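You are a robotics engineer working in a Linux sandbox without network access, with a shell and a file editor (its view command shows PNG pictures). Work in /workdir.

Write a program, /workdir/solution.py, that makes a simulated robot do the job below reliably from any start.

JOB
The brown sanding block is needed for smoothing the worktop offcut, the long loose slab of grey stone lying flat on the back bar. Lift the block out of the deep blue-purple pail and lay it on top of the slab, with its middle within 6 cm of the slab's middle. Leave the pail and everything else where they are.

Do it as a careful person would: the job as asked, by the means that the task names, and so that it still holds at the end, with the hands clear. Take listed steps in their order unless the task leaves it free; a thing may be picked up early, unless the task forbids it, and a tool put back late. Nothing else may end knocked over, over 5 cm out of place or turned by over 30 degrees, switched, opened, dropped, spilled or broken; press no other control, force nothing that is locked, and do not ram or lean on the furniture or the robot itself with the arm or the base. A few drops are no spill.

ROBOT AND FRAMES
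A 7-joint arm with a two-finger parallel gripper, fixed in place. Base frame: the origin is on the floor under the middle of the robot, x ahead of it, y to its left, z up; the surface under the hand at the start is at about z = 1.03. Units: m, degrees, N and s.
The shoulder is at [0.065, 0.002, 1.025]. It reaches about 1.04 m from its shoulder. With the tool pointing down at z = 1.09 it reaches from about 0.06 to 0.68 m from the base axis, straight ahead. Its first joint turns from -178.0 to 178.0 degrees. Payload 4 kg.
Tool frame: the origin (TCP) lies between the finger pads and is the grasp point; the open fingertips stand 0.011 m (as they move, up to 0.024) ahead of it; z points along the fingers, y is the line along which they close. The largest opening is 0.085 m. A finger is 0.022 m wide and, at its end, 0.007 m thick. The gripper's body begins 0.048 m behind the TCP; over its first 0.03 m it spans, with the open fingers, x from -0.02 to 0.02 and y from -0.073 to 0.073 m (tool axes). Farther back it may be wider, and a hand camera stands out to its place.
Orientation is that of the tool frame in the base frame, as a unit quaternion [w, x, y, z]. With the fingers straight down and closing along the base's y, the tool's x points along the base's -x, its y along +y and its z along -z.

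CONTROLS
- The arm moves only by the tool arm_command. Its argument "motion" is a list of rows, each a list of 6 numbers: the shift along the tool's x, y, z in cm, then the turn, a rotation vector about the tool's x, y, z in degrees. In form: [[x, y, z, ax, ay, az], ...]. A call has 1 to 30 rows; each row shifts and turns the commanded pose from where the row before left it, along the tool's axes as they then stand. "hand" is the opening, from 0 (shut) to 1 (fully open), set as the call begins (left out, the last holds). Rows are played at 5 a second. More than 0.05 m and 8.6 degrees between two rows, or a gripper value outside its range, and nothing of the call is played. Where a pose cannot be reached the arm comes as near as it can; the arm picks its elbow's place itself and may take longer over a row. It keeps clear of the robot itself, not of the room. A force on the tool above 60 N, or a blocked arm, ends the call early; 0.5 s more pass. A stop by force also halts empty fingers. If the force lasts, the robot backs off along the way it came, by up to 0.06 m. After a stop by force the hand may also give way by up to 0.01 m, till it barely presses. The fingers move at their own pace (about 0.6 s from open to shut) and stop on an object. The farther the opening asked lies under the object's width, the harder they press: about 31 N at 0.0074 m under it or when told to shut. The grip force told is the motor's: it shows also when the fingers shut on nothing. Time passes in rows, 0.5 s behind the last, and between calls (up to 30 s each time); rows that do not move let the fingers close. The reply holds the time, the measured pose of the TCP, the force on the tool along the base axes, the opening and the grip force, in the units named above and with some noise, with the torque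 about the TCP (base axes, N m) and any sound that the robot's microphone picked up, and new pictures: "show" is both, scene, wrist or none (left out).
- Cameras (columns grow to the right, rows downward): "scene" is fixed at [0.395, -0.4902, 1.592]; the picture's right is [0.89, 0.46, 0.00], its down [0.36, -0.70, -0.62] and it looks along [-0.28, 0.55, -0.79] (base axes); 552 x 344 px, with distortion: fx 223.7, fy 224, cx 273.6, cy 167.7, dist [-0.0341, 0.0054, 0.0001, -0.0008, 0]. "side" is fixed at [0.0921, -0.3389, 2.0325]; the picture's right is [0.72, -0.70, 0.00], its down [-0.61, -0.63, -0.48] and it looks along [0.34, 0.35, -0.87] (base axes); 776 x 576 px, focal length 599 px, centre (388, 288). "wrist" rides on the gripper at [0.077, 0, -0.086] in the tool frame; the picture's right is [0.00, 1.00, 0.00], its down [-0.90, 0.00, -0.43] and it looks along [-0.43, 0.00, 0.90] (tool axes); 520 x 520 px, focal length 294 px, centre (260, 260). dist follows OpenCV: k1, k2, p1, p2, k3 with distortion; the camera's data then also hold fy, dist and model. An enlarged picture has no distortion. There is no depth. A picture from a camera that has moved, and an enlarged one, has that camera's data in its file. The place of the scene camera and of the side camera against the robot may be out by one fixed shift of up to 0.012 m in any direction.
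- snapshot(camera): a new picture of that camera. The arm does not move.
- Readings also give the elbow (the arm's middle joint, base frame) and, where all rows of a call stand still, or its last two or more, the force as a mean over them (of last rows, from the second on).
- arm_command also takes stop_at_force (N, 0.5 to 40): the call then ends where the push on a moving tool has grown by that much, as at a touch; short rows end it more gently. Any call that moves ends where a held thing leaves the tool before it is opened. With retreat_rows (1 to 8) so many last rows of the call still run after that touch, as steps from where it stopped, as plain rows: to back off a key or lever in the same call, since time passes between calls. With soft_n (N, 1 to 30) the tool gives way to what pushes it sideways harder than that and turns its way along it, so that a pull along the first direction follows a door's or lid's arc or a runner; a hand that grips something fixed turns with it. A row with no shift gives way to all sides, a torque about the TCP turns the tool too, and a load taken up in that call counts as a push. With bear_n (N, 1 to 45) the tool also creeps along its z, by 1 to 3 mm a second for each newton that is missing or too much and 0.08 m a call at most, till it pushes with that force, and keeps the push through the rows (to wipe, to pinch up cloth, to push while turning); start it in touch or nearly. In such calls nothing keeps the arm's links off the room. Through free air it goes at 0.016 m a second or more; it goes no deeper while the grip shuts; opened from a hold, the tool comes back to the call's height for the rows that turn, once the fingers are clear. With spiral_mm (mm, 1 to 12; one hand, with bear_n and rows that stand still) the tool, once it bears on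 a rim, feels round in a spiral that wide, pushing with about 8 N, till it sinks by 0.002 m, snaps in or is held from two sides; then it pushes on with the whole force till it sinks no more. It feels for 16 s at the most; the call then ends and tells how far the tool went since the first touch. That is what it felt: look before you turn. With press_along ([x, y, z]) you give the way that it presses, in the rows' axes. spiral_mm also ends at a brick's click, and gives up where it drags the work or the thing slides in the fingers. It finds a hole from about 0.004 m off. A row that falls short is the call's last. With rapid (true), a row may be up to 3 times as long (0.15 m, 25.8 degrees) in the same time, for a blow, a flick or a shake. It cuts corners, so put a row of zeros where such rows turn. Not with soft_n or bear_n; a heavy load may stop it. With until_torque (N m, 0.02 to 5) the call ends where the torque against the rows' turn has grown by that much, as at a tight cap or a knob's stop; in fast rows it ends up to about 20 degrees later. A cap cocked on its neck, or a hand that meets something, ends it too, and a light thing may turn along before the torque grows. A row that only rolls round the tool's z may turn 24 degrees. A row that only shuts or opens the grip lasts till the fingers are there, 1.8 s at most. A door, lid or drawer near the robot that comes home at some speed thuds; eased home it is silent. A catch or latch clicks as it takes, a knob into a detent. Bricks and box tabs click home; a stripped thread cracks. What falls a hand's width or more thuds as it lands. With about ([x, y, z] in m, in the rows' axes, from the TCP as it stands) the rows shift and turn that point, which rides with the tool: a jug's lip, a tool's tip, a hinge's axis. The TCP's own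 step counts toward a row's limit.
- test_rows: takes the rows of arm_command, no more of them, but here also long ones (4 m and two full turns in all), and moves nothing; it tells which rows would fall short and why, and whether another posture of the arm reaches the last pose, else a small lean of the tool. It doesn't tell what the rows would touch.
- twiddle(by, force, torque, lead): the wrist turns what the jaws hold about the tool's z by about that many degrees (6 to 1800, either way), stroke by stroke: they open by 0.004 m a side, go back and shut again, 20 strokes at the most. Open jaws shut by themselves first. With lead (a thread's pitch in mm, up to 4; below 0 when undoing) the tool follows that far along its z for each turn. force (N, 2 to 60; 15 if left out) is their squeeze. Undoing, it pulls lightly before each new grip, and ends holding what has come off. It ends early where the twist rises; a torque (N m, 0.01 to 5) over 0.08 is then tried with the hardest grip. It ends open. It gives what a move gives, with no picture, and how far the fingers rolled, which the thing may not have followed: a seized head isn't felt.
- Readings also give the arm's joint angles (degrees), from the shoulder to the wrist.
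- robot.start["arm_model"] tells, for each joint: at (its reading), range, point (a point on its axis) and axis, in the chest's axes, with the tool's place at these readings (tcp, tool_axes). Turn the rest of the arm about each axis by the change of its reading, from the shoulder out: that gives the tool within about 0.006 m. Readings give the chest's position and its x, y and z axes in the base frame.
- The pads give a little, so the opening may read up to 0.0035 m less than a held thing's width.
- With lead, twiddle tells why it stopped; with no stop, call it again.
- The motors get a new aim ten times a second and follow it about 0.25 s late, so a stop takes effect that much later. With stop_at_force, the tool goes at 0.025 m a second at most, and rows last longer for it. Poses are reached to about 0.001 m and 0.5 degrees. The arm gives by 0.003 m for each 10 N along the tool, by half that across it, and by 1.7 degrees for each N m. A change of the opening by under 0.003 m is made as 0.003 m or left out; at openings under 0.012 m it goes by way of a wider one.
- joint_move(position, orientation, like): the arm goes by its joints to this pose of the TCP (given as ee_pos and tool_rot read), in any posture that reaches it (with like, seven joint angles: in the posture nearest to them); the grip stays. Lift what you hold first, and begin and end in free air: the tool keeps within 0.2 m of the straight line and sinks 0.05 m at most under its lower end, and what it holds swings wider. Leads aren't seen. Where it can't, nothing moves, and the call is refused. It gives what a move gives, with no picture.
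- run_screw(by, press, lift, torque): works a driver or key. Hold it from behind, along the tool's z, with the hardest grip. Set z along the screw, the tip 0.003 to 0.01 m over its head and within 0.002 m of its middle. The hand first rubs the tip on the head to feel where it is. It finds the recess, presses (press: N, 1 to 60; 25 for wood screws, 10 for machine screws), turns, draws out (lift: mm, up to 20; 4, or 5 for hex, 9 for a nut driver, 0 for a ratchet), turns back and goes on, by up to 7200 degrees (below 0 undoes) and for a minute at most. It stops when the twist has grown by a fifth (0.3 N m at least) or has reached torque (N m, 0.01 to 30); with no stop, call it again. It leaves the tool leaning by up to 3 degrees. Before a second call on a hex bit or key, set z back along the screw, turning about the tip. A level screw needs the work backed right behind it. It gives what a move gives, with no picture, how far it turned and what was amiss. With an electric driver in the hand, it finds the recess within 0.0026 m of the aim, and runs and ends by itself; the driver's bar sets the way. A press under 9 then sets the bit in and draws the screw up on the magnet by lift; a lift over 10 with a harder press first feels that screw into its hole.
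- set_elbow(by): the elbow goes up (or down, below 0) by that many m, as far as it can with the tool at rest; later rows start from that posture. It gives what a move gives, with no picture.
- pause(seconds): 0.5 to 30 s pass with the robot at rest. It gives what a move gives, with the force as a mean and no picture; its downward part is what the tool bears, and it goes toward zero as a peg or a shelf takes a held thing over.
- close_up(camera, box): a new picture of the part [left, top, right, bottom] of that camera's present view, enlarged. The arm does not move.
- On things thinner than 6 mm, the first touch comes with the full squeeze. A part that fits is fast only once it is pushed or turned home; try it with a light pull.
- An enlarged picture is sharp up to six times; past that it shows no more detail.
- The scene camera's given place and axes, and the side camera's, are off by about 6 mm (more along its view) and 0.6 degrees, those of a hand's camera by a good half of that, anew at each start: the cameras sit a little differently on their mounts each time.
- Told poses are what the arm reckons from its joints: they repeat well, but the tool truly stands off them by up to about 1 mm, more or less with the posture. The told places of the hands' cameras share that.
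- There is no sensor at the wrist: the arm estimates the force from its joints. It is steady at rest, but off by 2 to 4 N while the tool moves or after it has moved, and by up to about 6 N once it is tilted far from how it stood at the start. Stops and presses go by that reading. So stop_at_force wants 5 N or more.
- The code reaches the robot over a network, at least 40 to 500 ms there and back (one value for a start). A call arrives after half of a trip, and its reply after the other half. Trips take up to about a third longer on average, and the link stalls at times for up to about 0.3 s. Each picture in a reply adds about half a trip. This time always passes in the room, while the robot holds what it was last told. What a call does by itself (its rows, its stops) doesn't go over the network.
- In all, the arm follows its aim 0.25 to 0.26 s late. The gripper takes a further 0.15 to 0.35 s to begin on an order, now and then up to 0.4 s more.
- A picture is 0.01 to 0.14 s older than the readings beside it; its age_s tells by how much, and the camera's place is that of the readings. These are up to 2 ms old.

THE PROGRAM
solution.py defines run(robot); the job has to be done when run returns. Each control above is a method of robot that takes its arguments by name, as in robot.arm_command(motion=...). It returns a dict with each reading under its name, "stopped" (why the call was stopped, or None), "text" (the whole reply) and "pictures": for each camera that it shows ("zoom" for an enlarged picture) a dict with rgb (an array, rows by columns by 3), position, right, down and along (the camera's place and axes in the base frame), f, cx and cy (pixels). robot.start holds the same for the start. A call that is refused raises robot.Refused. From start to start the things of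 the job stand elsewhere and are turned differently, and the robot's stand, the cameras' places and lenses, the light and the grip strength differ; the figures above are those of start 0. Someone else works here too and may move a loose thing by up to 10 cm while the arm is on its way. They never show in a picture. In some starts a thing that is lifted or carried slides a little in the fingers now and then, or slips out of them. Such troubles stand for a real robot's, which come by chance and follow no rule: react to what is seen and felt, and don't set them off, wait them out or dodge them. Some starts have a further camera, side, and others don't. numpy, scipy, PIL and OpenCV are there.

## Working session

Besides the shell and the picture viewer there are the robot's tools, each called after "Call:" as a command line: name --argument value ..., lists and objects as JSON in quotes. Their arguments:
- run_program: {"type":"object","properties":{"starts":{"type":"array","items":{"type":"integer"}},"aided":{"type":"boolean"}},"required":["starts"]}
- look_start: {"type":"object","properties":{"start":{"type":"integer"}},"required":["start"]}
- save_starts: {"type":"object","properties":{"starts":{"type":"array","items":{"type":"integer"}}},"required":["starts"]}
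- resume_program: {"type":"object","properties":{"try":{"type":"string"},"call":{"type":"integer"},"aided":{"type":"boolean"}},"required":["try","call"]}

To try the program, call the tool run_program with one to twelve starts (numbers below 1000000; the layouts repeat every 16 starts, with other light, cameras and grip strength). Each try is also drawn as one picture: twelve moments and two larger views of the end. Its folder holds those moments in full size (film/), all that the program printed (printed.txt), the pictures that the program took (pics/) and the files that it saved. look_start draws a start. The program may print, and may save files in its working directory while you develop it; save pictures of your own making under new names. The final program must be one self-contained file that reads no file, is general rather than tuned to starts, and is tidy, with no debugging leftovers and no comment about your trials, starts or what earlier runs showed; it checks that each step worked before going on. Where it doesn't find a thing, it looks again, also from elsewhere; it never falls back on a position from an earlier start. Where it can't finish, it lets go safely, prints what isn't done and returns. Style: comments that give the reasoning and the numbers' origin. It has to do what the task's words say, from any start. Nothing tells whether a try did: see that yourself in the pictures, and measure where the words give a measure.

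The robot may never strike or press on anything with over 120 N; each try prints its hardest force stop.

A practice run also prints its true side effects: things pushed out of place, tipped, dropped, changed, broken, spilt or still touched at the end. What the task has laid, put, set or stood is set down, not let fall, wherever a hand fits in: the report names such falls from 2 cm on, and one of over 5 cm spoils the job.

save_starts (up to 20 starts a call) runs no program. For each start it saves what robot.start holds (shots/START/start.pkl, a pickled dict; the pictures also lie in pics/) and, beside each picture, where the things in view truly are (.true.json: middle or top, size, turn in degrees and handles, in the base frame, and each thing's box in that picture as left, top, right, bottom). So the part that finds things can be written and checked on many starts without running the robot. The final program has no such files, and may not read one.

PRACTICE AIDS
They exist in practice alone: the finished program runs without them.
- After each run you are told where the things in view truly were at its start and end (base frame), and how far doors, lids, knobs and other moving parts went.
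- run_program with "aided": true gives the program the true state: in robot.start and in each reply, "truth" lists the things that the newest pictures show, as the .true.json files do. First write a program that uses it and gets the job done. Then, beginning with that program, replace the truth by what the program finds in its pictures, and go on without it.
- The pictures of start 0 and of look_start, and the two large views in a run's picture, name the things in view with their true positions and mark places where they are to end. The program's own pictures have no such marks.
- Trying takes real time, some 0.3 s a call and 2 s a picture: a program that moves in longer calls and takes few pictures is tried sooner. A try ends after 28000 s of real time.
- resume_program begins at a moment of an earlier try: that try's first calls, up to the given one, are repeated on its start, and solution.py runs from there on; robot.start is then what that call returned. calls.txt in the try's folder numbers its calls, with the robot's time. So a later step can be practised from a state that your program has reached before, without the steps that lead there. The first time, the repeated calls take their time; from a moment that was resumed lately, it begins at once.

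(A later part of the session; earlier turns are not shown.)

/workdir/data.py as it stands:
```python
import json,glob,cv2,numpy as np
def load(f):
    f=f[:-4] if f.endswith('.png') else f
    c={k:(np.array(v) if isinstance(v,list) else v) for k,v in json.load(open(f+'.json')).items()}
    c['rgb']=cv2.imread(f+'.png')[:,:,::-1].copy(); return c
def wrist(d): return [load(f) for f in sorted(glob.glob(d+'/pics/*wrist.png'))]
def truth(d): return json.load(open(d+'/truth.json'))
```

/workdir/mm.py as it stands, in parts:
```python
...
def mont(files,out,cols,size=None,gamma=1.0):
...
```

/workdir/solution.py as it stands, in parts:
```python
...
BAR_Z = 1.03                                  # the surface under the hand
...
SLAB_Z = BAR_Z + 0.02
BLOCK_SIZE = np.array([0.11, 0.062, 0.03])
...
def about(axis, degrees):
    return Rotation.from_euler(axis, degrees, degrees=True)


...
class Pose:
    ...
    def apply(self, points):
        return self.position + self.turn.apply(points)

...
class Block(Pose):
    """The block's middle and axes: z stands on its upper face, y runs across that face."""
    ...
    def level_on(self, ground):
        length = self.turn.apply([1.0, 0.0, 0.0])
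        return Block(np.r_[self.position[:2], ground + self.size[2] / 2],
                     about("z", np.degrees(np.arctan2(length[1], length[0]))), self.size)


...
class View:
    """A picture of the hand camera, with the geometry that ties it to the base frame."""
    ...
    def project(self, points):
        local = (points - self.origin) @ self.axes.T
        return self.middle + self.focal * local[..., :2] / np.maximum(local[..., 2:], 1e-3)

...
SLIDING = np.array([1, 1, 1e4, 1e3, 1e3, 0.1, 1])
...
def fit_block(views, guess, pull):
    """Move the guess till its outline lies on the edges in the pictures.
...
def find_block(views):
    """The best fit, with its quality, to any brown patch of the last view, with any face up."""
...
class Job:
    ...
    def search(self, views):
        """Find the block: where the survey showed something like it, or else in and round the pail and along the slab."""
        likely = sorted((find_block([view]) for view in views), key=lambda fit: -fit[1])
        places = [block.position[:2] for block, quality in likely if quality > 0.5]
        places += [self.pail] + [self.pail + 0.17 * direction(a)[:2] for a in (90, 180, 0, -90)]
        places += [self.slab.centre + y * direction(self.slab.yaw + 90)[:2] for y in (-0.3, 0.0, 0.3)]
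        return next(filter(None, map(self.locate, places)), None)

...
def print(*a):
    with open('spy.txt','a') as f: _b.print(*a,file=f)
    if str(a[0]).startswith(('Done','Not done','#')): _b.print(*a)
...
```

View /workdir/runs/009_start28/film.png

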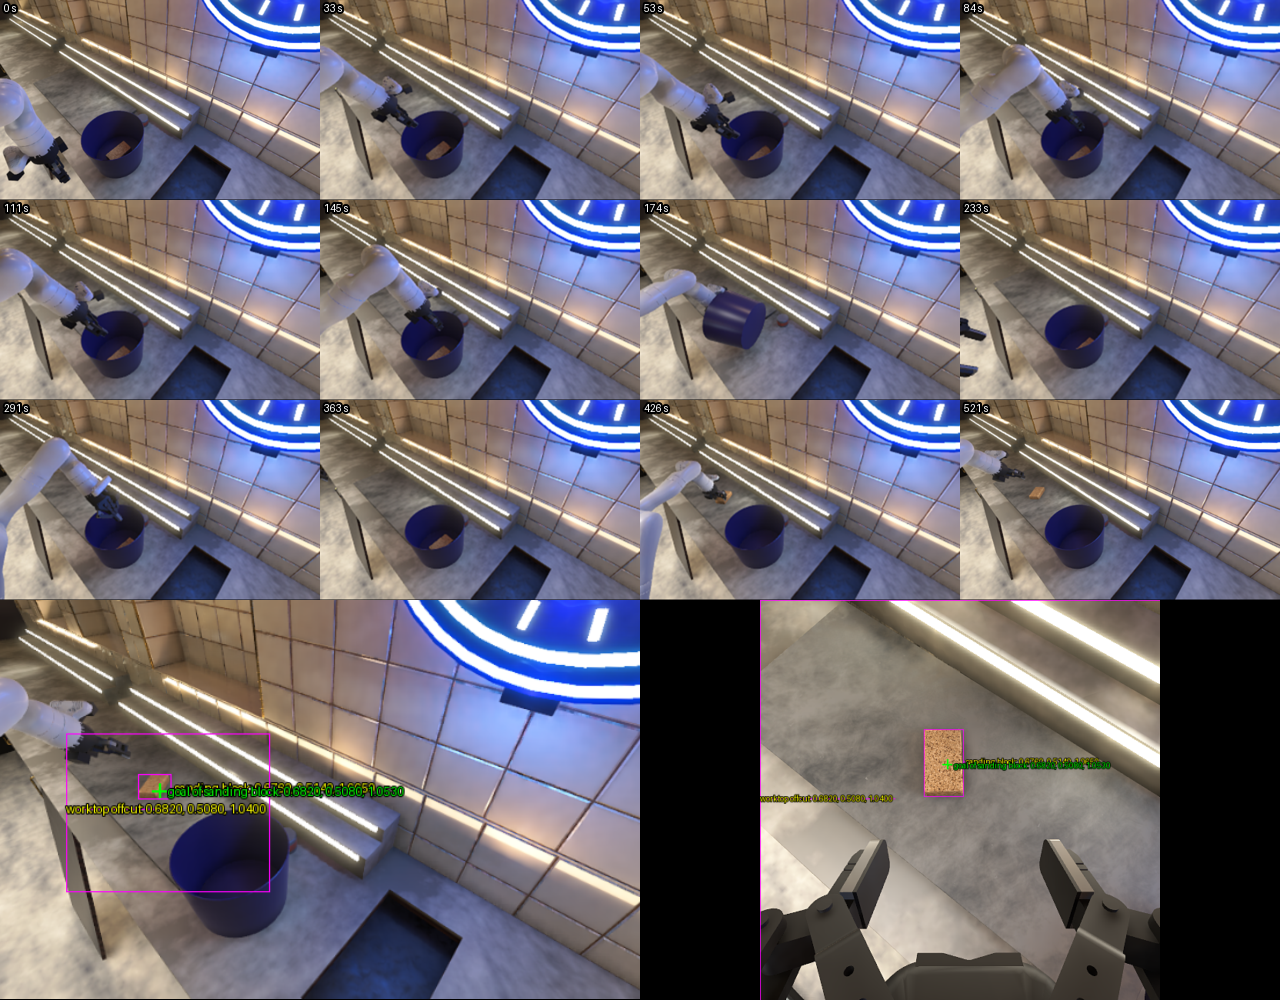

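```bash
cd /workdir && cat > lg.sh <<'E'
#!/bin/bash
# compact log: only the carry parts
grep -v -E "find_pail|find_block|find_slab|joint_move|settled|REFUSED" runs/$1/spy.txt | sed -E 's/ offcut \[[^]]*\] [-0-9.]+ [0-9]+//; s/ pail \[[^]]*\] [-0-9.]+ [0-9]+//; s/\[ *-?[0-9]+( +-?[0-9]+){6}\]//; s/\([0-9.]+s\)//; s/arm_command/ac/; s/stop_at_force/saf/' | awk '/plan_grasp|# /{print; next} /pick ->/{p=1} p{print} /lay ->|pick -> False/{p=0}' | cut -c1-${2:-200}
E
chmod +x lg.sh; ./lg.sh 009_start30; echo ------; ./lg.sh 009_start34
```

```text
# found Block([ 0.544 -0.248  1.049] yaw -1 slant 0.0 h 0.03) true ([0.54, -0.246, 1.049], 0.0, 0)
   plan_grasp -> Grasp(Pose([ 0.544 -0.248  1.057] z [ 0.208 -0.002 -0.978] x [ 0.978 -0.009  0.208]) gap 0.085 merit 0.0669 sound True load Block([-0.002  0.     0.008] yaw 0 slant 168.0 h 0.03)) 
   pick -> True 
22 ac 11 {} t 55.3 [0.5451, -0.249, 1.2719]  F [0.6, 0.7, -1.2] gap 0.0619 34.5 
23 ac 10 {} t 58.2 [0.508, -0.0483, 1.2826]  F [-1.1, -1.4, -1.5] gap 0.0619 34.9 
# drop gap [-0.039  0.2    0.   ] 25 0 [ 0.508 -0.048  1.283] True
24 ac 1 {'hand': 1.0} t 59.7 [0.5081, -0.0486, 1.2826]  F [-0.5, -0.9, -1.1] gap 0.0847 0.1 
25 pause 0 {} t 61.7 [0.5081, -0.0486, 1.2825]  F [-0.3, -1.0, -1.3] gap 0.0847 0.2 
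26 ac 9 {} t 64.3 [0.4468, -0.0422, 1.3003]  F [1.0, -1.9, -0.8] gap 0.0847 0.0 
27 ac 1 {'hand': 1.0} t 65.4 [0.4471, -0.0424, 1.3001]  F [1.2, -1.9, -0.7] gap 0.0847 0.0 
29 snapshot block [0.509, -0.05, 1.065] 25.0 0
31 snapshot block [0.509, -0.05, 1.065] 25.0 0
33 snapshot block [0.509, -0.05, 1.065] 25.0 0
35 snapshot block [0.509, -0.05, 1.065] 25.0 0
37 snapshot block [0.509, -0.05, 1.065] 25.0 0
38 ac 3 {} t 90.3 [0.4425, -0.0409, 1.3002]  F [0.1, 0.3, -1.3] gap 0.0847 0.0 
39 snapshot block [0.509, -0.05, 1.065] 25.0 0
# found Block([ 0.514 -0.05   1.065] yaw 25 slant 0.0 h 0.03) true ([0.509, -0.05, 1.065], 25.0, 0)
   plan_grasp -> Grasp(Pose([ 0.536 -0.039  1.073] z [-0.235 -0.109 -0.966] x [ 0.877  0.406 -0.259]) gap 0.074 merit 0.0512 sound True load Block([-0.022 -0.     0.014] yaw -0 slant 165.0 h 0.03)) 
40 ac 10 {'hand': 0.8705882352941176} t 94.4 [0.5412, -0.0189, 1.1673]  F [0.8, -1.2, -0.2] gap 0.0741 0.0 
41 ac 1 {'saf': 8} t 95.4 [0.5403, -0.0195, 1.1675]  F [0.2, -1.4, -0.2] gap 0.0741 0.1 
42 snapshot block [0.509, -0.05, 1.065] 25.0 0
   follow_block -> Block([ 0.523 -0.043  1.065] yaw 25 slant 0.0 h 0.03) 
43 ac 2 {'saf': 8} t 98.5 [0.5404, -0.0272, 1.1277]  F [-2.4, -0.6, 0.0] gap 0.0741 0.0 
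44 snapshot block [0.509, -0.05, 1.065] 25.0 0
   follow_block -> Block([ 0.527 -0.042  1.065] yaw 25 slant 0.0 h 0.03) 
   approach -> None 
   pick -> False 
# found Block([ 0.514 -0.05   1.065] yaw 25 slant 0.0 h 0.03) true ([0.509, -0.05, 1.065], 25.0, 0)
   plan_grasp -> Grasp(Pose([ 0.537 -0.039  1.073] z [-0.281 -0.129 -0.951] x [-0.864 -0.398  0.309]) gap 0.074 merit 0.0510 sound True load Block([0.022 0.    0.015] yaw 0 slant 162.0 h 0.03)) 
   pick -> True 
   plan_rest -> Pose([0.484 0.314 1.073] z [ 0.248  0.184 -0.951] x [0.765 0.565 0.309]) 
68 ac 4 {} t 151.6 [0.5329, -0.0283, 1.1276]  F [-1.1, 0.6, 0.1] gap 0.0619 35.4 
69 snapshot block [0.514, -0.037, 1.119] 25.0 4
   follow_block -> Block([ 0.51  -0.039  1.119] yaw -156 slant 1.9 h 0.03) 
   plan_rest -> Pose([0.485 0.314 1.073] z [ 0.211  0.155 -0.965] x [0.777 0.572 0.261]) 
70 ac 30 {} t 158.3 [0.5138, 0.0998, 1.1058]  F [-1.9, -2.2, 1.6] gap 0.0 25.1 STOP stopped in row 24: the held thing left the tool; the commanded pose is now 
   carry -> None 
   lay -> False 
# found Block([0.547 0.065 1.065] yaw 86 slant 0.0 h 0.03) true ([0.542, 0.064, 1.065], 87.0, 0)
   plan_grasp -> Grasp(Pose([0.547 0.065 1.071] z [ 0. -0. -1.] x [ 0.064  0.998 -0.   ]) gap 0.085 merit 0.0659 sound True load Block([0.    0.    0.006] yaw 0 slant 180.0 h 0.03)) 
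   pick -> True 
   plan_rest -> Pose([0.505 0.329 1.071] z [ 0. -0. -1.] x [0.804 0.595 0.   ]) 
93 ac 2 {} t 209.7 [0.5423, 0.0707, 1.1065]  F [-1.7, -0.4, -0.6] gap 0.0623 34.3 
94 snapshot block [0.542, 0.064, 1.1] 87.0 0
   follow_block -> Block([0.543 0.074 1.101] yaw 86 slant 0.3 h 0.03) 
   plan_rest -> Pose([0.502 0.327 1.07 ] z [-0.005 -0.004 -1.   ] x [ 0.803  0.596 -0.006]) 
95 ac 17 {} t 212.9 [0.5258, 0.1792, 1.1042]  F [0.2, 1.4, 5.2] gap 0.011 0.1 STOP stopped in row 7: the held thing left the tool; the commanded pose is now t
   carry -> None 
   lay -> False 
# found Block([0.535 0.13  1.065] yaw 71 slant 0.0 h 0.03) true ([0.531, 0.129, 1.065], 72.0, 0)
   plan_grasp -> Grasp(Pose([0.535 0.13  1.072] z [ 0.067  0.197 -0.978] x [0.314 0.926 0.208]) gap 0.085 merit 0.0670 sound True load Block([-0.002  0.     0.007] yaw -0 slant 168.0 h 0.03)) 
   pick -> True 
   plan_rest -> Pose([0.505 0.329 1.072] z [ 0.167  0.124 -0.978] x [0.786 0.582 0.208]) 
118 ac 2 {} t 263.2 [0.5324, 0.1328, 1.1081]  F [-2.3, 1.1, -1.8] gap 0.0619 34.3 
119 snapshot block [0.531, 0.129, 1.1] 72.0 0
   follow_block -> Block([0.533 0.134 1.102] yaw 71 slant 0.4 h 0.03) 
   plan_rest -> Pose([0.504 0.329 1.071] z [ 0.165  0.123 -0.979] x [0.784 0.586 0.206]) 
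120 ac 13 {} t 267.3 [0.5035, 0.3285, 1.1016]  F [-1.0, -0.7, 0.0] gap 0.0619 34.6 
121 snapshot block [0.501, 0.326, 1.09] 37.0 1
   follow_block -> Block([0.506 0.33  1.091] yaw 36 slant 1.9 h 0.03) 
   plan_rest -> Pose([0.503 0.328 1.075] z [ 0.139  0.105 -0.985] x [0.786 0.593 0.174]) 
   carry -> Block([0.    0.    0.011] yaw 1 slant 170.0 h 0.03) 
122 ac 30 {'saf': 6} t 271.8 [0.5039, 0.3289, 1.0774]  F [-1.1, 0.8, 2.9] gap 0.0619 34.9 STOP stopped in row 15: the force on the tool changed by as much as was asked; t
   lower -> True 
123 ac 1 {'hand': 1.0} t 273.3 [0.5038, 0.3289, 1.0773]  F [-0.8, 1.1, 1.9] gap 0.0851 0.1 
   lay -> True 
# found Block([0.505 0.328 1.065] yaw 36 slant 0.0 h 0.03) true ([0.501, 0.327, 1.065], 37.0, 0)
------
# found Block([ 0.538 -0.087  1.049] yaw -0 slant 0.0 h 0.03) true ([0.54, -0.089, 1.049], 0.0, 0)
   plan_grasp -> Grasp(Pose([ 0.538 -0.087  1.057] z [ 0.208 -0.002 -0.978] x [ 0.978 -0.007  0.208]) gap 0.085 merit 0.0600 sound True load Block([-0.002 -0.     0.008] yaw 0 slant 168.0 h 0.03)) 
   pick -> True 
22 ac 11 {} t 48.1 [0.5387, -0.0885, 1.2725]  F [-0.3, -0.5, -0.8] gap 0.062 44.7 
23 ac 14 {} t 51.5 [0.5232, 0.0619, 1.2818]  F [0.8, 0.1, -0.8] gap 0.062 44.5 
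# drop rim [-0.016  0.148  0.   ] -46 0 [0.523 0.062 1.282] True
24 ac 1 {'hand': 1.0} t 52.6 [0.5229, 0.0618, 1.2822]  F [0.3, 0.6, 0.1] gap 0.0851 0.0 
25 pause 0 {} t 54.2 [0.523, 0.0618, 1.2822]  F [0.3, 0.6, 0.1] gap 0.0851 0.1 
26 ac 13 {} t 57.4 [0.4619, 0.0535, 1.3]  F [1.8, -0.8, 0.2] gap 0.0851 0.1 
27 ac 1 {'hand': 1.0} t 58.1 [0.4619, 0.0537, 1.3001]  F [1.9, -0.9, 0.1] gap 0.0851 0.2 
29 snapshot block [0.519, 0.095, 1.06] 111.0 15
31 snapshot block [0.519, 0.095, 1.06] 111.0 15
33 snapshot block [0.519, 0.095, 1.06] 111.0 15
34 ac 23 {} t 70.2 [0.3299, -0.1278, 1.4273]  F [0.4, 2.0, 0.9] gap 0.0851 0.2 
35 snapshot block [0.519, 0.095, 1.06] 111.0 15
37 snapshot block [0.519, 0.095, 1.06] 111.0 15
38 ac 3 {} t 82.1 [0.4556, 0.0976, 1.3002]  F [-0.3, 0.1, -0.7] gap 0.0851 0.0 
39 snapshot block [0.519, 0.095, 1.06] 111.0 15
# found Block([0.517 0.097 1.045] yaw -70 slant 0.0 h 0.03) true ([0.519, 0.095, 1.06], 111.0, 15)
   plan_grasp -> Grasp(Pose([0.521 0.085 1.055] z [ 0.088 -0.243 -0.966] x [-0.33   0.908 -0.259]) gap 0.085 merit 0.0254 sound True load Block([0.014 0.    0.006] yaw 0 slant 165.0 h 0.03)) 
40 ac 22 {'hand': 1.0} t 88.2 [0.5098, 0.109, 1.1491]  F [0.1, 1.4, 1.5] gap 0.0851 0.1 
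41 ac 1 {'saf': 8} t 88.9 [0.5092, 0.1091, 1.1502]  F [0.8, 1.6, -0.5] gap 0.0851 0.2 
42 snapshot block [0.519, 0.095, 1.06] 111.0 15
   follow_block -> Block([0.522 0.096 1.045] yaw -73 slant 0.0 h 0.03) 
43 ac 2 {'saf': 8} t 91.3 [0.5096, 0.0973, 1.1091]  F [0.5, 0.5, 0.3] gap 0.0851 0.2 
44 snapshot block [0.519, 0.095, 1.06] 111.0 15
   follow_block -> Block([0.517 0.094 1.045] yaw -66 slant 0.0 h 0.03) 
45 ac 1 {'saf': 8} t 93.1 [0.5217, 0.0819, 1.0899]  F [1.5, 1.7, 1.1] gap 0.0851 0.1 
   approach -> Pose([0.522 0.083 1.055] z [ 0.107 -0.236 -0.966] x [-0.398  0.88  -0.259]) 
46 ac 9 {'saf': 7} t 95.5 [0.5221, 0.083, 1.0554]  F [-0.9, 0.4, 1.6] gap 0.0851 0.2 
47 ac 1 {'hand': 0.0} t 97.3 [0.5222, 0.0831, 1.0553]  F [-0.1, 0.4, 1.0] gap 0.0637 44.4 
   pick -> True 
   plan_rest -> Pose([0.526 0.223 1.16 ] z [ 0.308  0.148 -0.94 ] x [0.847 0.406 0.342]) 
48 ac 6 {} t 99.1 [0.4977, 0.1074, 1.1306]  F [1.4, 0.6, 1.1] gap 0.0637 44.2 
49 snapshot block [0.493, 0.119, 1.136] 111.0 15
   follow_block -> Block([0.487 0.139 1.142] yaw 113 slant 12.0 h 0.03) 
   plan_rest -> Pose([0.526 0.223 1.16 ] z [ 0.308  0.148 -0.94 ] x [0.847 0.406 0.342]) 
50 ac 22 {} t 104.2 [0.5258, 0.2232, 1.102]  F [-1.1, -0.3, -1.3] gap 0.0637 44.1 
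51 snapshot block [0.533, 0.226, 1.113] 21.0 50
   follow_block -> Block([0.545 0.23  1.131] yaw 23 slant 47.3 h 0.03) 
   plan_rest -> Pose([0.526 0.223 1.16 ] z [ 0.308  0.148 -0.94 ] x [0.847 0.406 0.342]) 
   carry -> Block([ 0.029  0.003 -0.02 ] yaw 2 slant 153.0 h 0.03) 
52 ac 30 {'saf': 6} t 106.6 [0.5255, 0.2228, 1.091]  F [-1.2, 1.4, 3.0] gap 0.0637 43.2 STOP stopped in row 8: the force on the tool changed by as much as was asked; th
53 ac 27 {'saf': 6} t 108.0 [0.5258, 0.2229, 1.0906]  F [-0.6, 1.6, 2.4] gap 0.0637 43.0 STOP stopped in row 4: the force on the tool changed by as much as was asked; th
   lower -> True 
54 ac 1 {'hand': 1.0} t 109.3 [0.5258, 0.2229, 1.0905]  F [-0.1, 1.7, 1.5] gap 0.0851 0.1 
   lay -> False 
# found Block([0.548 0.236 1.065] yaw 25 slant 0.0 h 0.03) true ([0.55, 0.235, 1.065], 25.0, 0)
   plan_grasp -> Grasp(Pose([0.548 0.236 1.074] z [ 0.48   0.225 -0.848] x [0.768 0.36  0.53 ]) gap 0.085 merit 0.0666 sound True load Block([-0.005  0.     0.007] yaw 0 slant 148.0 h 0.03)) 
   pick -> False 
# found Block([0.617 0.196 1.065] yaw 26 slant 0.0 h 0.03) true ([0.619, 0.195, 1.065], 26.0, 0)
   plan_grasp -> Grasp(Pose([0.617 0.196 1.074] z [ 0.476  0.232 -0.848] x [0.762 0.371 0.53 ]) gap 0.085 merit 0.0666 sound True load Block([-0.005  0.     0.007] yaw 0 slant 148.0 h 0.03)) 
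   pick -> True 
   plan_rest -> Pose([0.555 0.552 1.074] z [ 0.354  0.395 -0.848] x [0.566 0.631 0.53 ]) 
96 ac 2 {} t 179.1 [0.6173, 0.1942, 1.1082]  F [1.4, -1.6, 0.5] gap 0.062 45.0 
97 snapshot block [0.62, 0.195, 1.095] 26.0 3
   follow_block -> Block([0.618 0.195 1.094] yaw 26 slant 3.0 h 0.03) 
   plan_rest -> Pose([0.555 0.552 1.079] z [ 0.322  0.364 -0.874] x [0.58  0.654 0.486]) 
98 ac 16 {} t 180.7 [0.5974, 0.3082, 1.1093]  F [0.9, 0.5, 0.4] gap 0.0413 2.2 STOP stopped in row 5: the held thing left the tool; the commanded pose is now t
   carry -> None 
   lay -> False 
# found Block([0.609 0.239 1.065] yaw 29 slant 0.0 h 0.03) true ([0.611, 0.239, 1.065], 29.0, 0)
   plan_grasp -> Grasp(Pose([0.609 0.239 1.074] z [ 0.463  0.258 -0.848] x [0.741 0.413 0.53 ]) gap 0.085 merit 0.0666 sound True load Block([-0.005  0.     0.007] yaw 0 slant 148.0 h 0.03)) 
   pick -> True 
   plan_rest -> Pose([0.555 0.552 1.074] z [ 0.354  0.395 -0.848] x [0.566 0.631 0.53 ]) 
121 ac 2 {} t 219.6 [0.6088, 0.2375, 1.1096]  F [-0.5, 1.2, -1.3] gap 0.062 44.2 
122 snapshot block [0.611, 0.238, 1.1] 29.0 0
   follow_block -> Block([0.61  0.238 1.098] yaw 29 slant 3.5 h 0.03) 
   plan_rest -> Pose([0.554 0.551 1.077] z [ 0.315  0.357 -0.879] x [0.582 0.659 0.476]) 
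123 ac 14 {} t 223.1 [0.5542, 0.5514, 1.1064]  F [0.6, -0.3, 0.6] gap 0.062 44.8 
124 snapshot block [0.556, 0.553, 1.097] 48.0 4
   follow_block -> Block([0.556 0.552 1.092] yaw 49 slant 4.9 h 0.03) 
   plan_rest -> Pose([0.557 0.532 1.08 ] z [ 0.272  0.288 -0.918] x [0.631 0.667 0.396]) 
125 ac 3 {} t 224.4 [0.5575, 0.5326, 1.1098]  F [0.1, 0.0, -0.2] gap 0.062 45.2 
126 snapshot block [0.558, 0.533, 1.1] 47.0 9
   follow_block -> Block([0.558 0.532 1.097] yaw 47 slant 2.8 h 0.03) 
   plan_rest -> Pose([0.554 0.552 1.077] z [ 0.295  0.33  -0.897] x [0.598 0.669 0.443]) 
127 ac 2 {} t 225.5 [0.5542, 0.5514, 1.1079]  F [0.0, 2.5, 0.6] gap 0.062 44.5 
128 snapshot block [0.555, 0.553, 1.098] 48.0 6
   follow_block -> Block([0.555 0.552 1.093] yaw 48 slant 3.5 h 0.03) 
   plan_rest -> Pose([0.557 0.532 1.08 ] z [ 0.267  0.282 -0.921] x [0.634 0.668 0.388]) 
129 ac 2 {} t 226.6 [0.5576, 0.5326, 1.1102]  F [0.3, 1.6, 0.2] gap 0.062 45.0 
130 snapshot block [0.559, 0.533, 1.1] 47.0 9
   follow_block -> Block([0.558 0.532 1.097] yaw 47 slant 3.0 h 0.03) 
   plan_rest -> Pose([0.554 0.552 1.078] z [ 0.29   0.323 -0.901] x [0.602 0.67  0.434]) 
131 ac 2 {} t 227.7 [0.5536, 0.5522, 1.1087]  F [1.9, 0.4, 0.1] gap 0.062 44.4 
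132 snapshot block [0.555, 0.553, 1.099] 48.0 6
   follow_block -> Block([0.555 0.552 1.093] yaw 49 slant 3.4 h 0.03) 
   plan_rest -> Pose([0.557 0.533 1.081] z [ 0.261  0.274 -0.926] x [0.639 0.67  0.379]) 
133 ac 2 {} t 228.8 [0.5576, 0.5327, 1.1102]  F [-0.9, 0.7, 0.9] gap 0.062 44.6 
134 snapshot block [0.559, 0.533, 1.101] 46.0 9
   follow_block -> Block([0.558 0.532 1.095] yaw 47 slant 0.3 h 0.03) 
   plan_rest -> Pose([0.557 0.533 1.08 ] z [ 0.263  0.276 -0.924] x [0.639 0.668 0.381]) 
   carry -> Block([-0.006  0.001  0.014] yaw -1 slant 157.6 h 0.03) 
135 ac 30 {'saf': 6} t 233.2 [0.5566, 0.5324, 1.0836]  F [0.2, 0.7, 2.2] gap 0.062 45.2 STOP stopped in row 19: the force on the tool changed by as much as was asked; t
   lower -> True 
136 ac 1 {'hand': 1.0} t 234.3 [0.5567, 0.5323, 1.0825]  F [0.6, 0.7, 0.5] gap 0.0851 0.1 
   lay -> True 
# found Block([0.554 0.531 1.065] yaw 46 slant 0.0 h 0.03) true ([0.556, 0.532, 1.065], 46.0, 0)
```

```bash
cd /workdir && ./lg.sh 009_start39 180 | grep -v -E "^[0-9]+ snapshot|plan_rest" | tail -n +8 | head -75; echo -----; ./lg.sh 009_start32 180 | grep -v -E "plan_rest" | head -90 | tail -n +3| grep -E "#|plan_grasp|follow_block|pick|lay|STOP"
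```

```text
25 pause 0 {} t 55.5 [0.4735, -0.2107, 1.2816]  F [-0.4, 0.4, -0.3] gap 0.0849 0.0 
26 ac 8 {} t 57.7 [0.4189, -0.1828, 1.3004]  F [-0.9, 1.0, -0.1] gap 0.0849 0.0 
27 ac 1 {'hand': 1.0} t 58.5 [0.4191, -0.183, 1.3003]  F [-0.8, 1.1, -0.1] gap 0.0849 0.0 
34 ac 23 {} t 71.6 [0.3326, -0.1274, 1.4281]  F [-1.4, 0.6, -0.5] gap 0.0849 0.2 
38 ac 3 {} t 82.1 [0.4992, -0.2052, 1.3002]  F [-0.5, 0.7, 0.3] gap 0.0849 0.1 
# found Block([ 0.573 -0.205  1.056] yaw -81 slant 9.8 h 0.062) true ([0.563, -0.206, 1.065], -80.0, 90)
   plan_grasp -> Grasp(Pose([ 0.568 -0.193  1.071] z [ 0.22  -0.43  -0.876] x [ 0.072 -0.888  0.454]) gap 0.041999999999999996 merit 0.0536 sound True load Block([ 0.004 -0.     0.
40 ac 14 {'hand': 0.49411764705882344} t 86.2 [0.5636, -0.1931, 1.2855]  F [-2.2, 1.0, -0.1] gap 0.042 0.0 
41 ac 1 {'saf': 8} t 87.0 [0.5627, -0.1938, 1.2853]  F [-1.8, 0.6, -1.1] gap 0.042 0.0 
   follow_block -> Block([ 0.573 -0.209  1.056] yaw -80 slant 9.8 h 0.062) 
43 ac 8 {'saf': 8} t 94.3 [0.5628, -0.1937, 1.1246]  F [-1.7, 0.3, 0.4] gap 0.042 0.0 
   follow_block -> Block([ 0.57  -0.208  1.056] yaw -80 slant 9.8 h 0.062) 
45 ac 1 {'saf': 8} t 95.8 [0.5592, -0.1973, 1.106]  F [-2.0, 0.2, -0.4] gap 0.042 0.0 
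   approach -> Pose([ 0.565 -0.196  1.071] z [ 0.228 -0.428 -0.874] x [ 0.09  -0.885  0.457]) 
46 ac 9 {'saf': 7} t 98.2 [0.5657, -0.1969, 1.071]  F [-2.0, 0.4, 0.6] gap 0.0423 0.1 
47 ac 1 {'hand': 0.0} t 100.0 [0.5652, -0.1963, 1.0714]  F [-1.7, -0.1, 2.7] gap 0.0321 31.3 
   pick -> True 
48 ac 14 {} t 103.4 [0.5424, -0.1693, 1.3046]  F [-1.9, 0.5, -1.3] gap 0.0321 31.7 
   follow_block -> Block([ 0.552 -0.182  1.291] yaw -78 slant 10.4 h 0.062) 
50 ac 30 {} t 108.5 [0.5831, 0.2414, 1.1335]  F [-0.4, -1.5, -0.7] gap 0.0 25.8 STOP stopped in row 22: the held thing left the tool; the commanded pose is now 
   carry -> None 
   lay -> False 
# found Block([0.594 0.282 1.069] yaw -9 slant 13.8 h 0.062) true ([0.588, 0.271, 1.081], -9.0, 90)
   plan_grasp -> Grasp(Pose([0.593 0.278 1.084] z [ 0.272  0.188 -0.944] x [ 0.95  -0.209  0.233]) gap 0.085 merit 0.0600 sound True load Block([-0.003  0.     0.016] yaw -0 slant 
   pick -> True 
73 ac 3 {} t 149.9 [0.5902, 0.268, 1.1362]  F [0.2, -0.4, 0.2] gap 0.0312 31.4 
   follow_block -> Block([0.594 0.272 1.13 ] yaw -9 slant 14.0 h 0.062) 
75 ac 13 {} t 153.2 [0.5888, 0.4162, 1.1178]  F [0.6, -1.7, 1.2] gap 0.0312 31.2 
   follow_block -> Block([0.585 0.425 1.11 ] yaw 37 slant 40.3 h 0.062) 
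77 ac 2 {} t 154.4 [0.5686, 0.4154, 1.1215]  F [1.4, 0.3, 2.0] gap 0.0312 30.8 
   follow_block -> Block([0.564 0.422 1.114] yaw 41 slant 39.9 h 0.062) 
79 ac 4 {} t 156.0 [0.6078, 0.3755, 1.1202]  F [0.9, 0.6, 1.9] gap 0.0312 30.9 
   follow_block -> Block([0.603 0.38  1.116] yaw 39 slant 40.4 h 0.062) 
81 ac 4 {} t 157.8 [0.6105, 0.4378, 1.1177]  F [1.3, -0.3, 1.8] gap 0.0309 31.0 
   follow_block -> Block([0.609 0.448 1.109] yaw 33 slant 40.9 h 0.062) 
83 ac 4 {} t 159.3 [0.5684, 0.3942, 1.1231]  F [1.3, 1.1, 2.1] gap 0.0309 30.8 
   follow_block -> Block([0.564 0.401 1.115] yaw 41 slant 40.2 h 0.062) 
85 ac 3 {} t 160.7 [0.6079, 0.3752, 1.1206]  F [0.4, -0.3, 0.8] gap 0.0309 30.7 
   follow_block -> Block([0.605 0.385 1.111] yaw 33 slant 40.4 h 0.062) 
87 ac 3 {} t 162.1 [0.6054, 0.3323, 1.1234]  F [0.6, 0.2, 2.1] gap 0.0309 30.4 
   follow_block -> Block([0.602 0.341 1.113] yaw 33 slant 39.8 h 0.062) 
89 ac 13 {'saf': 8} t 166.7 [0.5926, 0.2707, 1.1169]  F [-0.2, 0.0, 0.9] gap 0.0309 30.9 
   carry -> Block([ 0.    -0.001  0.014] yaw -1 slant 171.3 h 0.062) 
90 ac 26 {'saf': 6} t 171.5 [0.5914, 0.2699, 1.0841]  F [0.0, -0.5, 1.7] gap 0.0309 30.9 STOP stopped in row 21: the force on the tool changed by as much as was asked; t
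   lower -> True 
91 ac 1 {'hand': 1.0} t 173.1 [0.5913, 0.2699, 1.0839]  F [0.3, -0.2, 0.7] gap 0.0852 0.1 
   lay -> False 
# found Block([0.596 0.29  1.068] yaw -8 slant 14.9 h 0.062) true ([0.589, 0.278, 1.081], -8.0, 90)
   plan_grasp -> Grasp(Pose([0.594 0.286 1.084] z [ 0.069  0.248 -0.966] x [ 0.988 -0.148  0.032]) gap 0.085 merit 0.0598 sound True load Block([0.    0.    0.016] yaw 0 slant 180.
   pick -> True 
114 ac 3 {} t 212.9 [0.5967, 0.2759, 1.1352]  F [-0.7, -0.3, -1.5] gap 0.03 31.9 
   follow_block -> Block([0.601 0.279 1.129] yaw -8 slant 14.9 h 0.062) 
116 ac 10 {} t 215.5 [0.5648, 0.3732, 1.119]  F [0.8, 0.0, 1.3] gap 0.0 22.6 STOP stopped in row 9: the held thing left the tool; the commanded pose is now t
   carry -> None 
   lay -> False 
# found Block([0.547 0.402 1.065] yaw 20 slant 0.0 h 0.03) true ([0.545, 0.397, 1.065], 21.0, 0)
   plan_grasp -> Grasp(Pose([0.547 0.402 1.074] z [ 0.497  0.184 -0.848] x [0.795 0.295 0.53 ]) gap 0.085 merit 0.0666 sound True load Block([-0.005 -0.     0.007] yaw 0 slant 148.
   pick -> True 
139 ac 2 {} t 257.3 [0.5496, 0.4006, 1.1081]  F [-0.3, -1.9, -1.4] gap 0.0624 32.1 
   follow_block -> Block([0.548 0.402 1.093] yaw 20 slant 1.3 h 0.03) 
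141 ac 6 {} t 259.3 [0.6133, 0.4818, 1.1095]  F [-0.1, -1.5, 0.3] gap 0.0519 0.1 
   carry -> None 
   lay -> False 
# found Block([0.612 0.486 1.065] yaw 40 slant 0.0 h 0.03) true ([0.611, 0.481, 1.065], 40.0, 0)
   plan_grasp -> Grasp(Pose([0.612 0.486 1.074] z [ 0.407  0.34  -0.848] x [0.651 0.543 0.53 ]) gap 0.085 merit 0.0666 sound True load Block([-0.005 -0.     0.007] yaw -0 slant 148
   pick -> True 
164 ac 2 {} t 298.3 [0.6151, 0.4848, 1.1093]  F [-0.3, -1.0, -1.4] gap 0.0621 32.1 
   follow_block -> Block([0.617 0.488 1.076] yaw 40 slant 18.4 h 0.03) 
166 ac 3 {} t 299.8 [0.6147, 0.4851, 1.1637]  F [-0.5, -1.2, -0.3] gap 0.0621 32.0 
   follow_block -> Block([0.616 0.489 1.131] yaw 40 slant 18.0 h 0.03) 
168 ac 5 {} t 301.8 [0.5756, 0.4265, 1.1276]  F [0.2, -1.0, 0.0] gap 0.0621 32.2 
   follow_block -> Block([0.569 0.424 1.095] yaw 40 slant 0.2 h 0.03) 
170 ac 4 {} t 303.4 [0.6146, 0.3649, 1.1276]  F [-0.5, -0.2, -1.3] gap 0.0621 31.7 
   follow_block -> Block([0.607 0.363 1.095] yaw 34 slant 0.4 h 0.03) 
   carry -> Block([-0.015 -0.002  0.03 ] yaw -0 slant 166.2 h 0.03) 
-----
   pick -> False 
# found Block([ 0.438 -0.369  1.049] yaw -1 slant 0.0 h 0.03) true ([0.439, -0.372, 1.049], -1.0, 0)
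   plan_grasp -> None 
# slide True
# found Block([ 0.442 -0.35   1.049] yaw -2 slant 0.0 h 0.03) true ([0.444, -0.353, 1.049], -2.0, 0)
   plan_grasp -> Grasp(Pose([ 0.467 -0.35   1.058] z [ 0.309 -0.008 -0.951] x [ 0.951 -0.026  0.309]) gap 0.074 merit 0.0405 sound True load Block([-0.027  0.     0.001] yaw 0 slan
   pick -> False 
# found Block([ 0.442 -0.349  1.049] yaw -1 slant 0.0 h 0.03) true ([0.444, -0.353, 1.049], -2.0, 0)
   plan_grasp -> Grasp(Pose([ 0.467 -0.35   1.058] z [ 0.309 -0.008 -0.951] x [ 0.951 -0.024  0.309]) gap 0.074 merit 0.0382 sound True load Block([-0.027  0.     0.001] yaw 0 slan
   pick -> True 
# drop edge [0.021 0.254 0.   ] 5 -58 [ 0.502 -0.074  1.342] True
# found Block([ 0.455 -0.01   1.081] yaw 88 slant 0.0 h 0.062) true ([0.458, -0.012, 1.081], 87.0, 90)
   plan_grasp -> Grasp(Pose([ 0.455 -0.01   1.097] z [-0.009 -0.259 -0.966] x [ 0.032  0.965 -0.259]) gap 0.085 merit 0.0587 sound True load Block([0.004 0.    0.015] yaw -0 slant 
   follow_block -> Block([ 0.458 -0.002  1.081] yaw 88 slant 0.0 h 0.062) 
   follow_block -> None 
   pick -> False 
# found Block([ 0.455 -0.01   1.081] yaw -92 slant 0.0 h 0.062) true ([0.458, -0.012, 1.081], 87.0, 90)
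   plan_grasp -> Grasp(Pose([ 0.455 -0.01   1.097] z [ 0.009  0.259 -0.966] x [-0.033 -0.965 -0.259]) gap 0.085 merit 0.0586 sound True load Block([0.004 0.    0.015] yaw 0 slant 1
   pick -> True 
   follow_block -> Block([ 0.46  -0.008  1.11 ] yaw -92 slant 0.9 h 0.062) 
   follow_block -> Block([0.459 0.032 1.138] yaw 5 slant 24.2 h 0.062) 
   follow_block -> Block([0.501 0.29  1.116] yaw 33 slant 40.0 h 0.062) 
   follow_block -> Block([0.505 0.297 1.111] yaw 29 slant 40.6 h 0.062) 
   follow_block -> Block([0.484 0.252 1.114] yaw 32 slant 39.9 h 0.062) 
   follow_block -> Block([0.504 0.255 1.112] yaw 29 slant 40.5 h 0.062) 
   follow_block -> Block([0.485 0.232 1.114] yaw 29 slant 39.8 h 0.062) 
   follow_block -> Block([0.504 0.254 1.113] yaw 30 slant 39.8 h 0.062) 
146 ac 25 {'saf': 6} t 323.8 [0.4542, -0.0098, 1.0974]  F [2.4, 1.1, 1.2] gap 0.03 26.1 STOP stopped in row 21: the force on the tool changed by as much as was asked; t
   lay -> True 
# found Block([ 0.455 -0.01   1.074] yaw 89 slant 7.6 h 0.062) true ([0.454, -0.012, 1.081], 88.0, 90)
   plan_grasp -> Grasp(Pose([ 0.453 -0.011  1.09 ] z [ 0.123  0.051 -0.991] x [-0.022 -0.998 -0.054]) gap 0.085 merit 0.0581 sound True load Block([ 0.    -0.     0.016] yaw -0 sla
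   pick -> True 
   follow_block -> Block([ 0.455 -0.002  1.136] yaw -91 slant 10.8 h 0.062) 
   follow_block -> Block([0.513 0.303 1.111] yaw 31 slant 40.4 h 0.062) 
   follow_block -> Block([0.501 0.292 1.116] yaw 36 slant 39.9 h 0.062) 
177 ac 30 {'saf': 6} t 389.5 [0.4981, 0.28, 1.0915]  F [2.4, 0.5, 0.8] gap 0.03 26.5 STOP stopped in row 20: the force on the tool changed by as much as was asked; t
```

```bash
cd /workdir && ls runs/009_start28/pics | head -80 | tr '\n' ' '; sed -n 1,5p runs/009_start28/calls.txt; grep -n -E "^(1[0-9][0-9]) snapshot|follow_block|plan_press|plan_slide|bear" runs/009_start28/spy.txt | sed -n 30,70p | cut -c1-170
```

```text
000_scene.json 000_scene.png 000_side.json 000_side.png 000_wrist.json 000_wrist.png 004_wrist.json 004_wrist.png 006_wrist.json 006_wrist.png 009_wrist.json 009_wrist.png 013_wrist.json 013_wrist.png 016_wrist.json 016_wrist.png 018_wrist.json 018_wrist.png 022_wrist.json 022_wrist.png 025_wrist.json 025_wrist.png 030_wrist.json 030_wrist.png 033_wrist.json 033_wrist.png 035_wrist.json 035_wrist.png 039_wrist.json 039_wrist.png 042_wrist.json 042_wrist.png 044_wrist.json 044_wrist.png 048_wrist.json 048_wrist.png 051_wrist.json 051_wrist.png 064_wrist.json 064_wrist.png 067_wrist.json 067_wrist.png 069_wrist.json 069_wrist.png 073_wrist.json 073_wrist.png 076_wrist.json 076_wrist.png 078_wrist.json 078_wrist.png 082_wrist.json 082_wrist.png 085_wrist.json 085_wrist.png 091_wrist.json 091_wrist.png 093_wrist.json 093_wrist.png 095_wrist.json 095_wrist.png 098_wrist.json 098_wrist.png 100_wrist.json 100_wrist.png 102_wrist.json 102_wrist.png 104_wrist.json 104_wrist.png 107_wrist.json 107_wrist.png 117_wrist.json 117_wrist.png 119_wrist.json 119_wrist.png 121_wrist.json 121_wrist.png 125_wrist.json 125_wrist.png 127_wrist.json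 127_wrist.png 1 1.8 s arm_command
2 11.4 s joint_move
3 11.8 s snapshot
4 15.0 s joint_move
5 15.4 s snapshot
255:125 snapshot block [0.627, -0.082, 1.049] 2.0 0 offcut [0.682, 0.508, 1.04] 1.0 0
258:127 snapshot block [0.627, -0.082, 1.049] 2.0 0 offcut [0.682, 0.508, 1.04] 1.0 0
262:129 snapshot block [0.627, -0.082, 1.049] 2.0 0 offcut [0.682, 0.508, 1.04] 1.0 0
270:131 snapshot block [0.627, -0.082, 1.049] 2.0 0 offcut [0.682, 0.508, 1.04] 1.0 0 pail [0.623, -0.043, 1.12] 22.0 0
274:133 snapshot block [0.627, -0.082, 1.049] 2.0 0 offcut [0.682, 0.508, 1.04] 1.0 0 pail [0.623, -0.043, 1.12] 22.0 0
280:   plan_press -> Pose([ 0.622 -0.074  1.086] z [ 0.158 -0.361 -0.919] x [ 0.978 -0.07   0.195]) (0.2s)
281:   plan_slide -> [0.    0.035 0.   ] (0.0s)
284:136 snapshot block [0.627, -0.082, 1.049] 2.0 0 offcut [0.682, 0.508, 1.04] 1.0 0 pail [0.623, -0.043, 1.12] 22.0 0
285:   follow_block -> Block([ 0.625 -0.084  1.049] yaw 2 slant 0.0 h 0.03) (0.0s)
287:138 snapshot block [0.627, -0.082, 1.049] 2.0 0 offcut [0.682, 0.508, 1.04] 1.0 0 pail [0.623, -0.043, 1.12] 22.0 0
288:   follow_block -> Block([ 0.624 -0.083  1.049] yaw 2 slant 0.0 h 0.03) (0.0s)
298:145 snapshot block [0.625, -0.047, 1.049] 1.0 0 offcut [0.682, 0.508, 1.04] 1.0 0 pail [0.623, -0.043, 1.12] 22.0 0
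301:147 snapshot block [0.625, -0.047, 1.049] 1.0 0 offcut [0.682, 0.508, 1.04] 1.0 0
304:149 snapshot block [0.625, -0.047, 1.049] 1.0 0 offcut [0.682, 0.508, 1.04] 1.0 0
308:151 snapshot block [0.625, -0.047, 1.049] 1.0 0 offcut [0.682, 0.508, 1.04] 1.0 0 pail [0.623, -0.043, 1.12] 22.0 0
316:153 snapshot block [0.625, -0.047, 1.049] 1.0 0 offcut [0.682, 0.508, 1.04] 1.0 0 pail [0.623, -0.043, 1.12] 22.0 0
320:155 snapshot block [0.625, -0.047, 1.049] 1.0 0 offcut [0.682, 0.508, 1.04] 1.0 0 pail [0.623, -0.043, 1.12] 22.0 0
328:158 snapshot block [0.625, -0.047, 1.049] 1.0 0 offcut [0.682, 0.508, 1.04] 1.0 0 pail [0.623, -0.043, 1.12] 22.0 0
329:   follow_block -> Block([ 0.624 -0.048  1.049] yaw 1 slant 0.0 h 0.03) (0.0s)
331:160 snapshot block [0.625, -0.047, 1.049] 1.0 0 offcut [0.682, 0.508, 1.04] 1.0 0 pail [0.623, -0.043, 1.12] 22.0 0
332:   follow_block -> Block([ 0.622 -0.048  1.049] yaw 1 slant 0.0 h 0.03) (0.0s)
340:165 snapshot block [0.633, -0.049, 1.236] 1.0 9 offcut [0.682, 0.508, 1.04] 1.0 0 pail [0.623, -0.043, 1.12] 22.0 0
341:   follow_block -> Block([ 0.629 -0.051  1.229] yaw 1 slant 6.4 h 0.03) (0.0s)
344:167 snapshot block [0.633, -0.048, 1.252] 1.0 10 offcut [0.682, 0.508, 1.04] 1.0 0 pail [0.623, -0.043, 1.12] 22.0 0
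345:   follow_block -> Block([ 0.629 -0.05   1.245] yaw 1 slant 7.0 h 0.03) (0.0s)
348:169 snapshot block [0.633, -0.048, 1.254] 1.0 9 offcut [0.682, 0.508, 1.04] 1.0 0 pail [0.623, -0.043, 1.12] 22.0 0
349:   follow_block -> Block([ 0.63  -0.05   1.248] yaw 1 slant 5.9 h 0.03) (0.0s)
352:171 snapshot block [0.663, 0.433, 1.1] 35.0 5 offcut [0.682, 0.508, 1.04] 1.0 0
353:   follow_block -> Block([0.662 0.431 1.092] yaw 35 slant 2.7 h 0.03) (0.0s)
356:173 snapshot block [0.684, 0.434, 1.102] 35.0 3 offcut [0.682, 0.508, 1.04] 1.0 0
357:   follow_block -> Block([0.683 0.432 1.095] yaw 35 slant 0.3 h 0.03) (0.0s)
367:179 snapshot block [0.683, 0.433, 1.065] 35.0 0 offcut [0.682, 0.508, 1.04] 1.0 0 pail [0.623, -0.043, 1.12] 22.0 0
370:181 snapshot block [0.683, 0.433, 1.065] 35.0 0 offcut [0.682, 0.508, 1.04] 1.0 0
373:183 snapshot block [0.683, 0.433, 1.065] 35.0 0 offcut [0.682, 0.508, 1.04] 1.0 0
377:185 snapshot block [0.683, 0.433, 1.065] 35.0 0 offcut [0.682, 0.508, 1.04] 1.0 0
385:187 snapshot block [0.683, 0.433, 1.065] 35.0 0 offcut [0.682, 0.508, 1.04] 1.0 0
389:189 snapshot block [0.683, 0.433, 1.065] 35.0 0 offcut [0.682, 0.508, 1.04] 1.0 0 pail [0.623, -0.043, 1.12] 22.0 0
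397:192 snapshot block [0.683, 0.433, 1.065] 35.0 0 offcut [0.682, 0.508, 1.04] 1.0 0
398:   follow_block -> Block([0.684 0.433 1.065] yaw 35 slant 0.0 h 0.03) (0.0s)
400:194 snapshot block [0.683, 0.433, 1.065] 35.0 0 offcut [0.682, 0.508, 1.04] 1.0 0
401:   follow_block -> Block([0.684 0.433 1.065] yaw 35 slant 0.0 h 0.03) (0.0s)
```

```bash
cd /workdir && cat > rl.py <<'E'
import re,json,glob,numpy as np
from data import load
def runlog(run):
    """call number -> (picture, truth dict, gap)"""
    d='runs/'+run; files=sorted(glob.glob(d+'/pics/*wrist.png'),key=lambda f:int(f.split('/')[-1].split('_')[0]))[1:]
    log=json.load(open(d+'/log.json')); out={}; gap=0.085; i=0
    for line in open(d+'/spy.txt'):
        m=re.search(r' gap ([0-9.]+) [0-9]',line)
        if m and re.match(r'\d+ ',line): gap=float(m.group(1))
        m=re.match(r'(\d+) snapshot',line)
        if m:
            if i<len(files): out[int(m.group(1))]=(files[i],log.get(m.group(1)),gap)
            i+=1
    return out
E
cat > t_v2.py <<'E'
exec(open('solution.py').read().split('# ---- development only')[0])
from rl import *; from mm import mont
np.set_printoptions(precision=3, suppress=True, linewidth=200)
def draw(v,b,col=(0,255,0),im=None):
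    im=v.rgb[:,:,::-1].copy() if im is None else im
    im[~v.free]=(im[~v.free]*0.6+[0,0,80]).clip(0,255)
    if b is not None:
        c=v.project(b.apply(np.array([[1,1,1],[-1,1,1],[-1,-1,1],[1,-1,1]])*b.size/2))
        cv2.polylines(im,[np.round(c*16).astype(np.int32)],True,col,1,cv2.LINE_AA,4)
    return im
def V(L,n,h=False): return View(load(L[n][0]),L[n][2],h)
if __name__=='__main__':
    ims=[]
    for run,calls in (('009_start34',(37,39)),('009_start39',(37,39)),('009_start39',(62,64))):
        L=runlog(run); vs=[V(L,n) for n in calls]; b,q=find_block(vs); t=L[calls[1]][1]['sanding block']
        print(run,b.position,b.slant,b.size,q,t['centre'],t['yaw'],t['tilt'])
        for g in (BAR_Z,SLAB_Z):
            l,s=fit_block(vs,b.level_on(g),SLIDING); print('   level',l.position,s)
        for v in vs:
            im=draw(v,b); c=v.project(b.position).astype(int); x,y=np.clip(c-80,0,360); ims.append(cv2.resize(im[y:y+160,x:x+160],(400,400),interpolation=cv2.INTER_CUBIC))
    L=runlog('009_start28')
    ims+= [cv2.resize(draw(V(L,n),Block(np.array([.626,-.082,1.049]),about('z',2),BLOCK_SIZE)),(400,400)) for n in (102,136,138)]
    mont(ims,'my/v2.png',3,gamma=0.7)
E
python3 t_v2.py
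```

```text
009_start34 [0.517 0.098 1.053] 6.598209157197704 [0.11  0.062 0.03 ] 1.0 [0.519, 0.095, 1.06] 111.0 15
   level [0.517 0.097 1.045] [0.875 0.875 0.875 0.875]
   level [0.515 0.099 1.065] [0.875 0.5   0.875 0.5  ]
009_start39 [ 0.573 -0.205  1.056] 9.762682551361342 [0.11  0.03  0.062] 0.921875 [0.563, -0.206, 1.065] -80.0 90
   level [ 0.568 -0.204  1.061] [1.    1.    0.875 1.   ]
   level [ 0.566 -0.202  1.081] [1.    0.5   1.    0.125]
009_start39 [0.594 0.282 1.069] 13.75365286889525 [0.11  0.03  0.062] 1.0 [0.588, 0.271, 1.081] -9.0 90
   level [0.593 0.275 1.061] [0.5   1.    0.625 1.   ]
   level [0.591 0.275 1.081] [0.875 1.    1.    1.   ]
```

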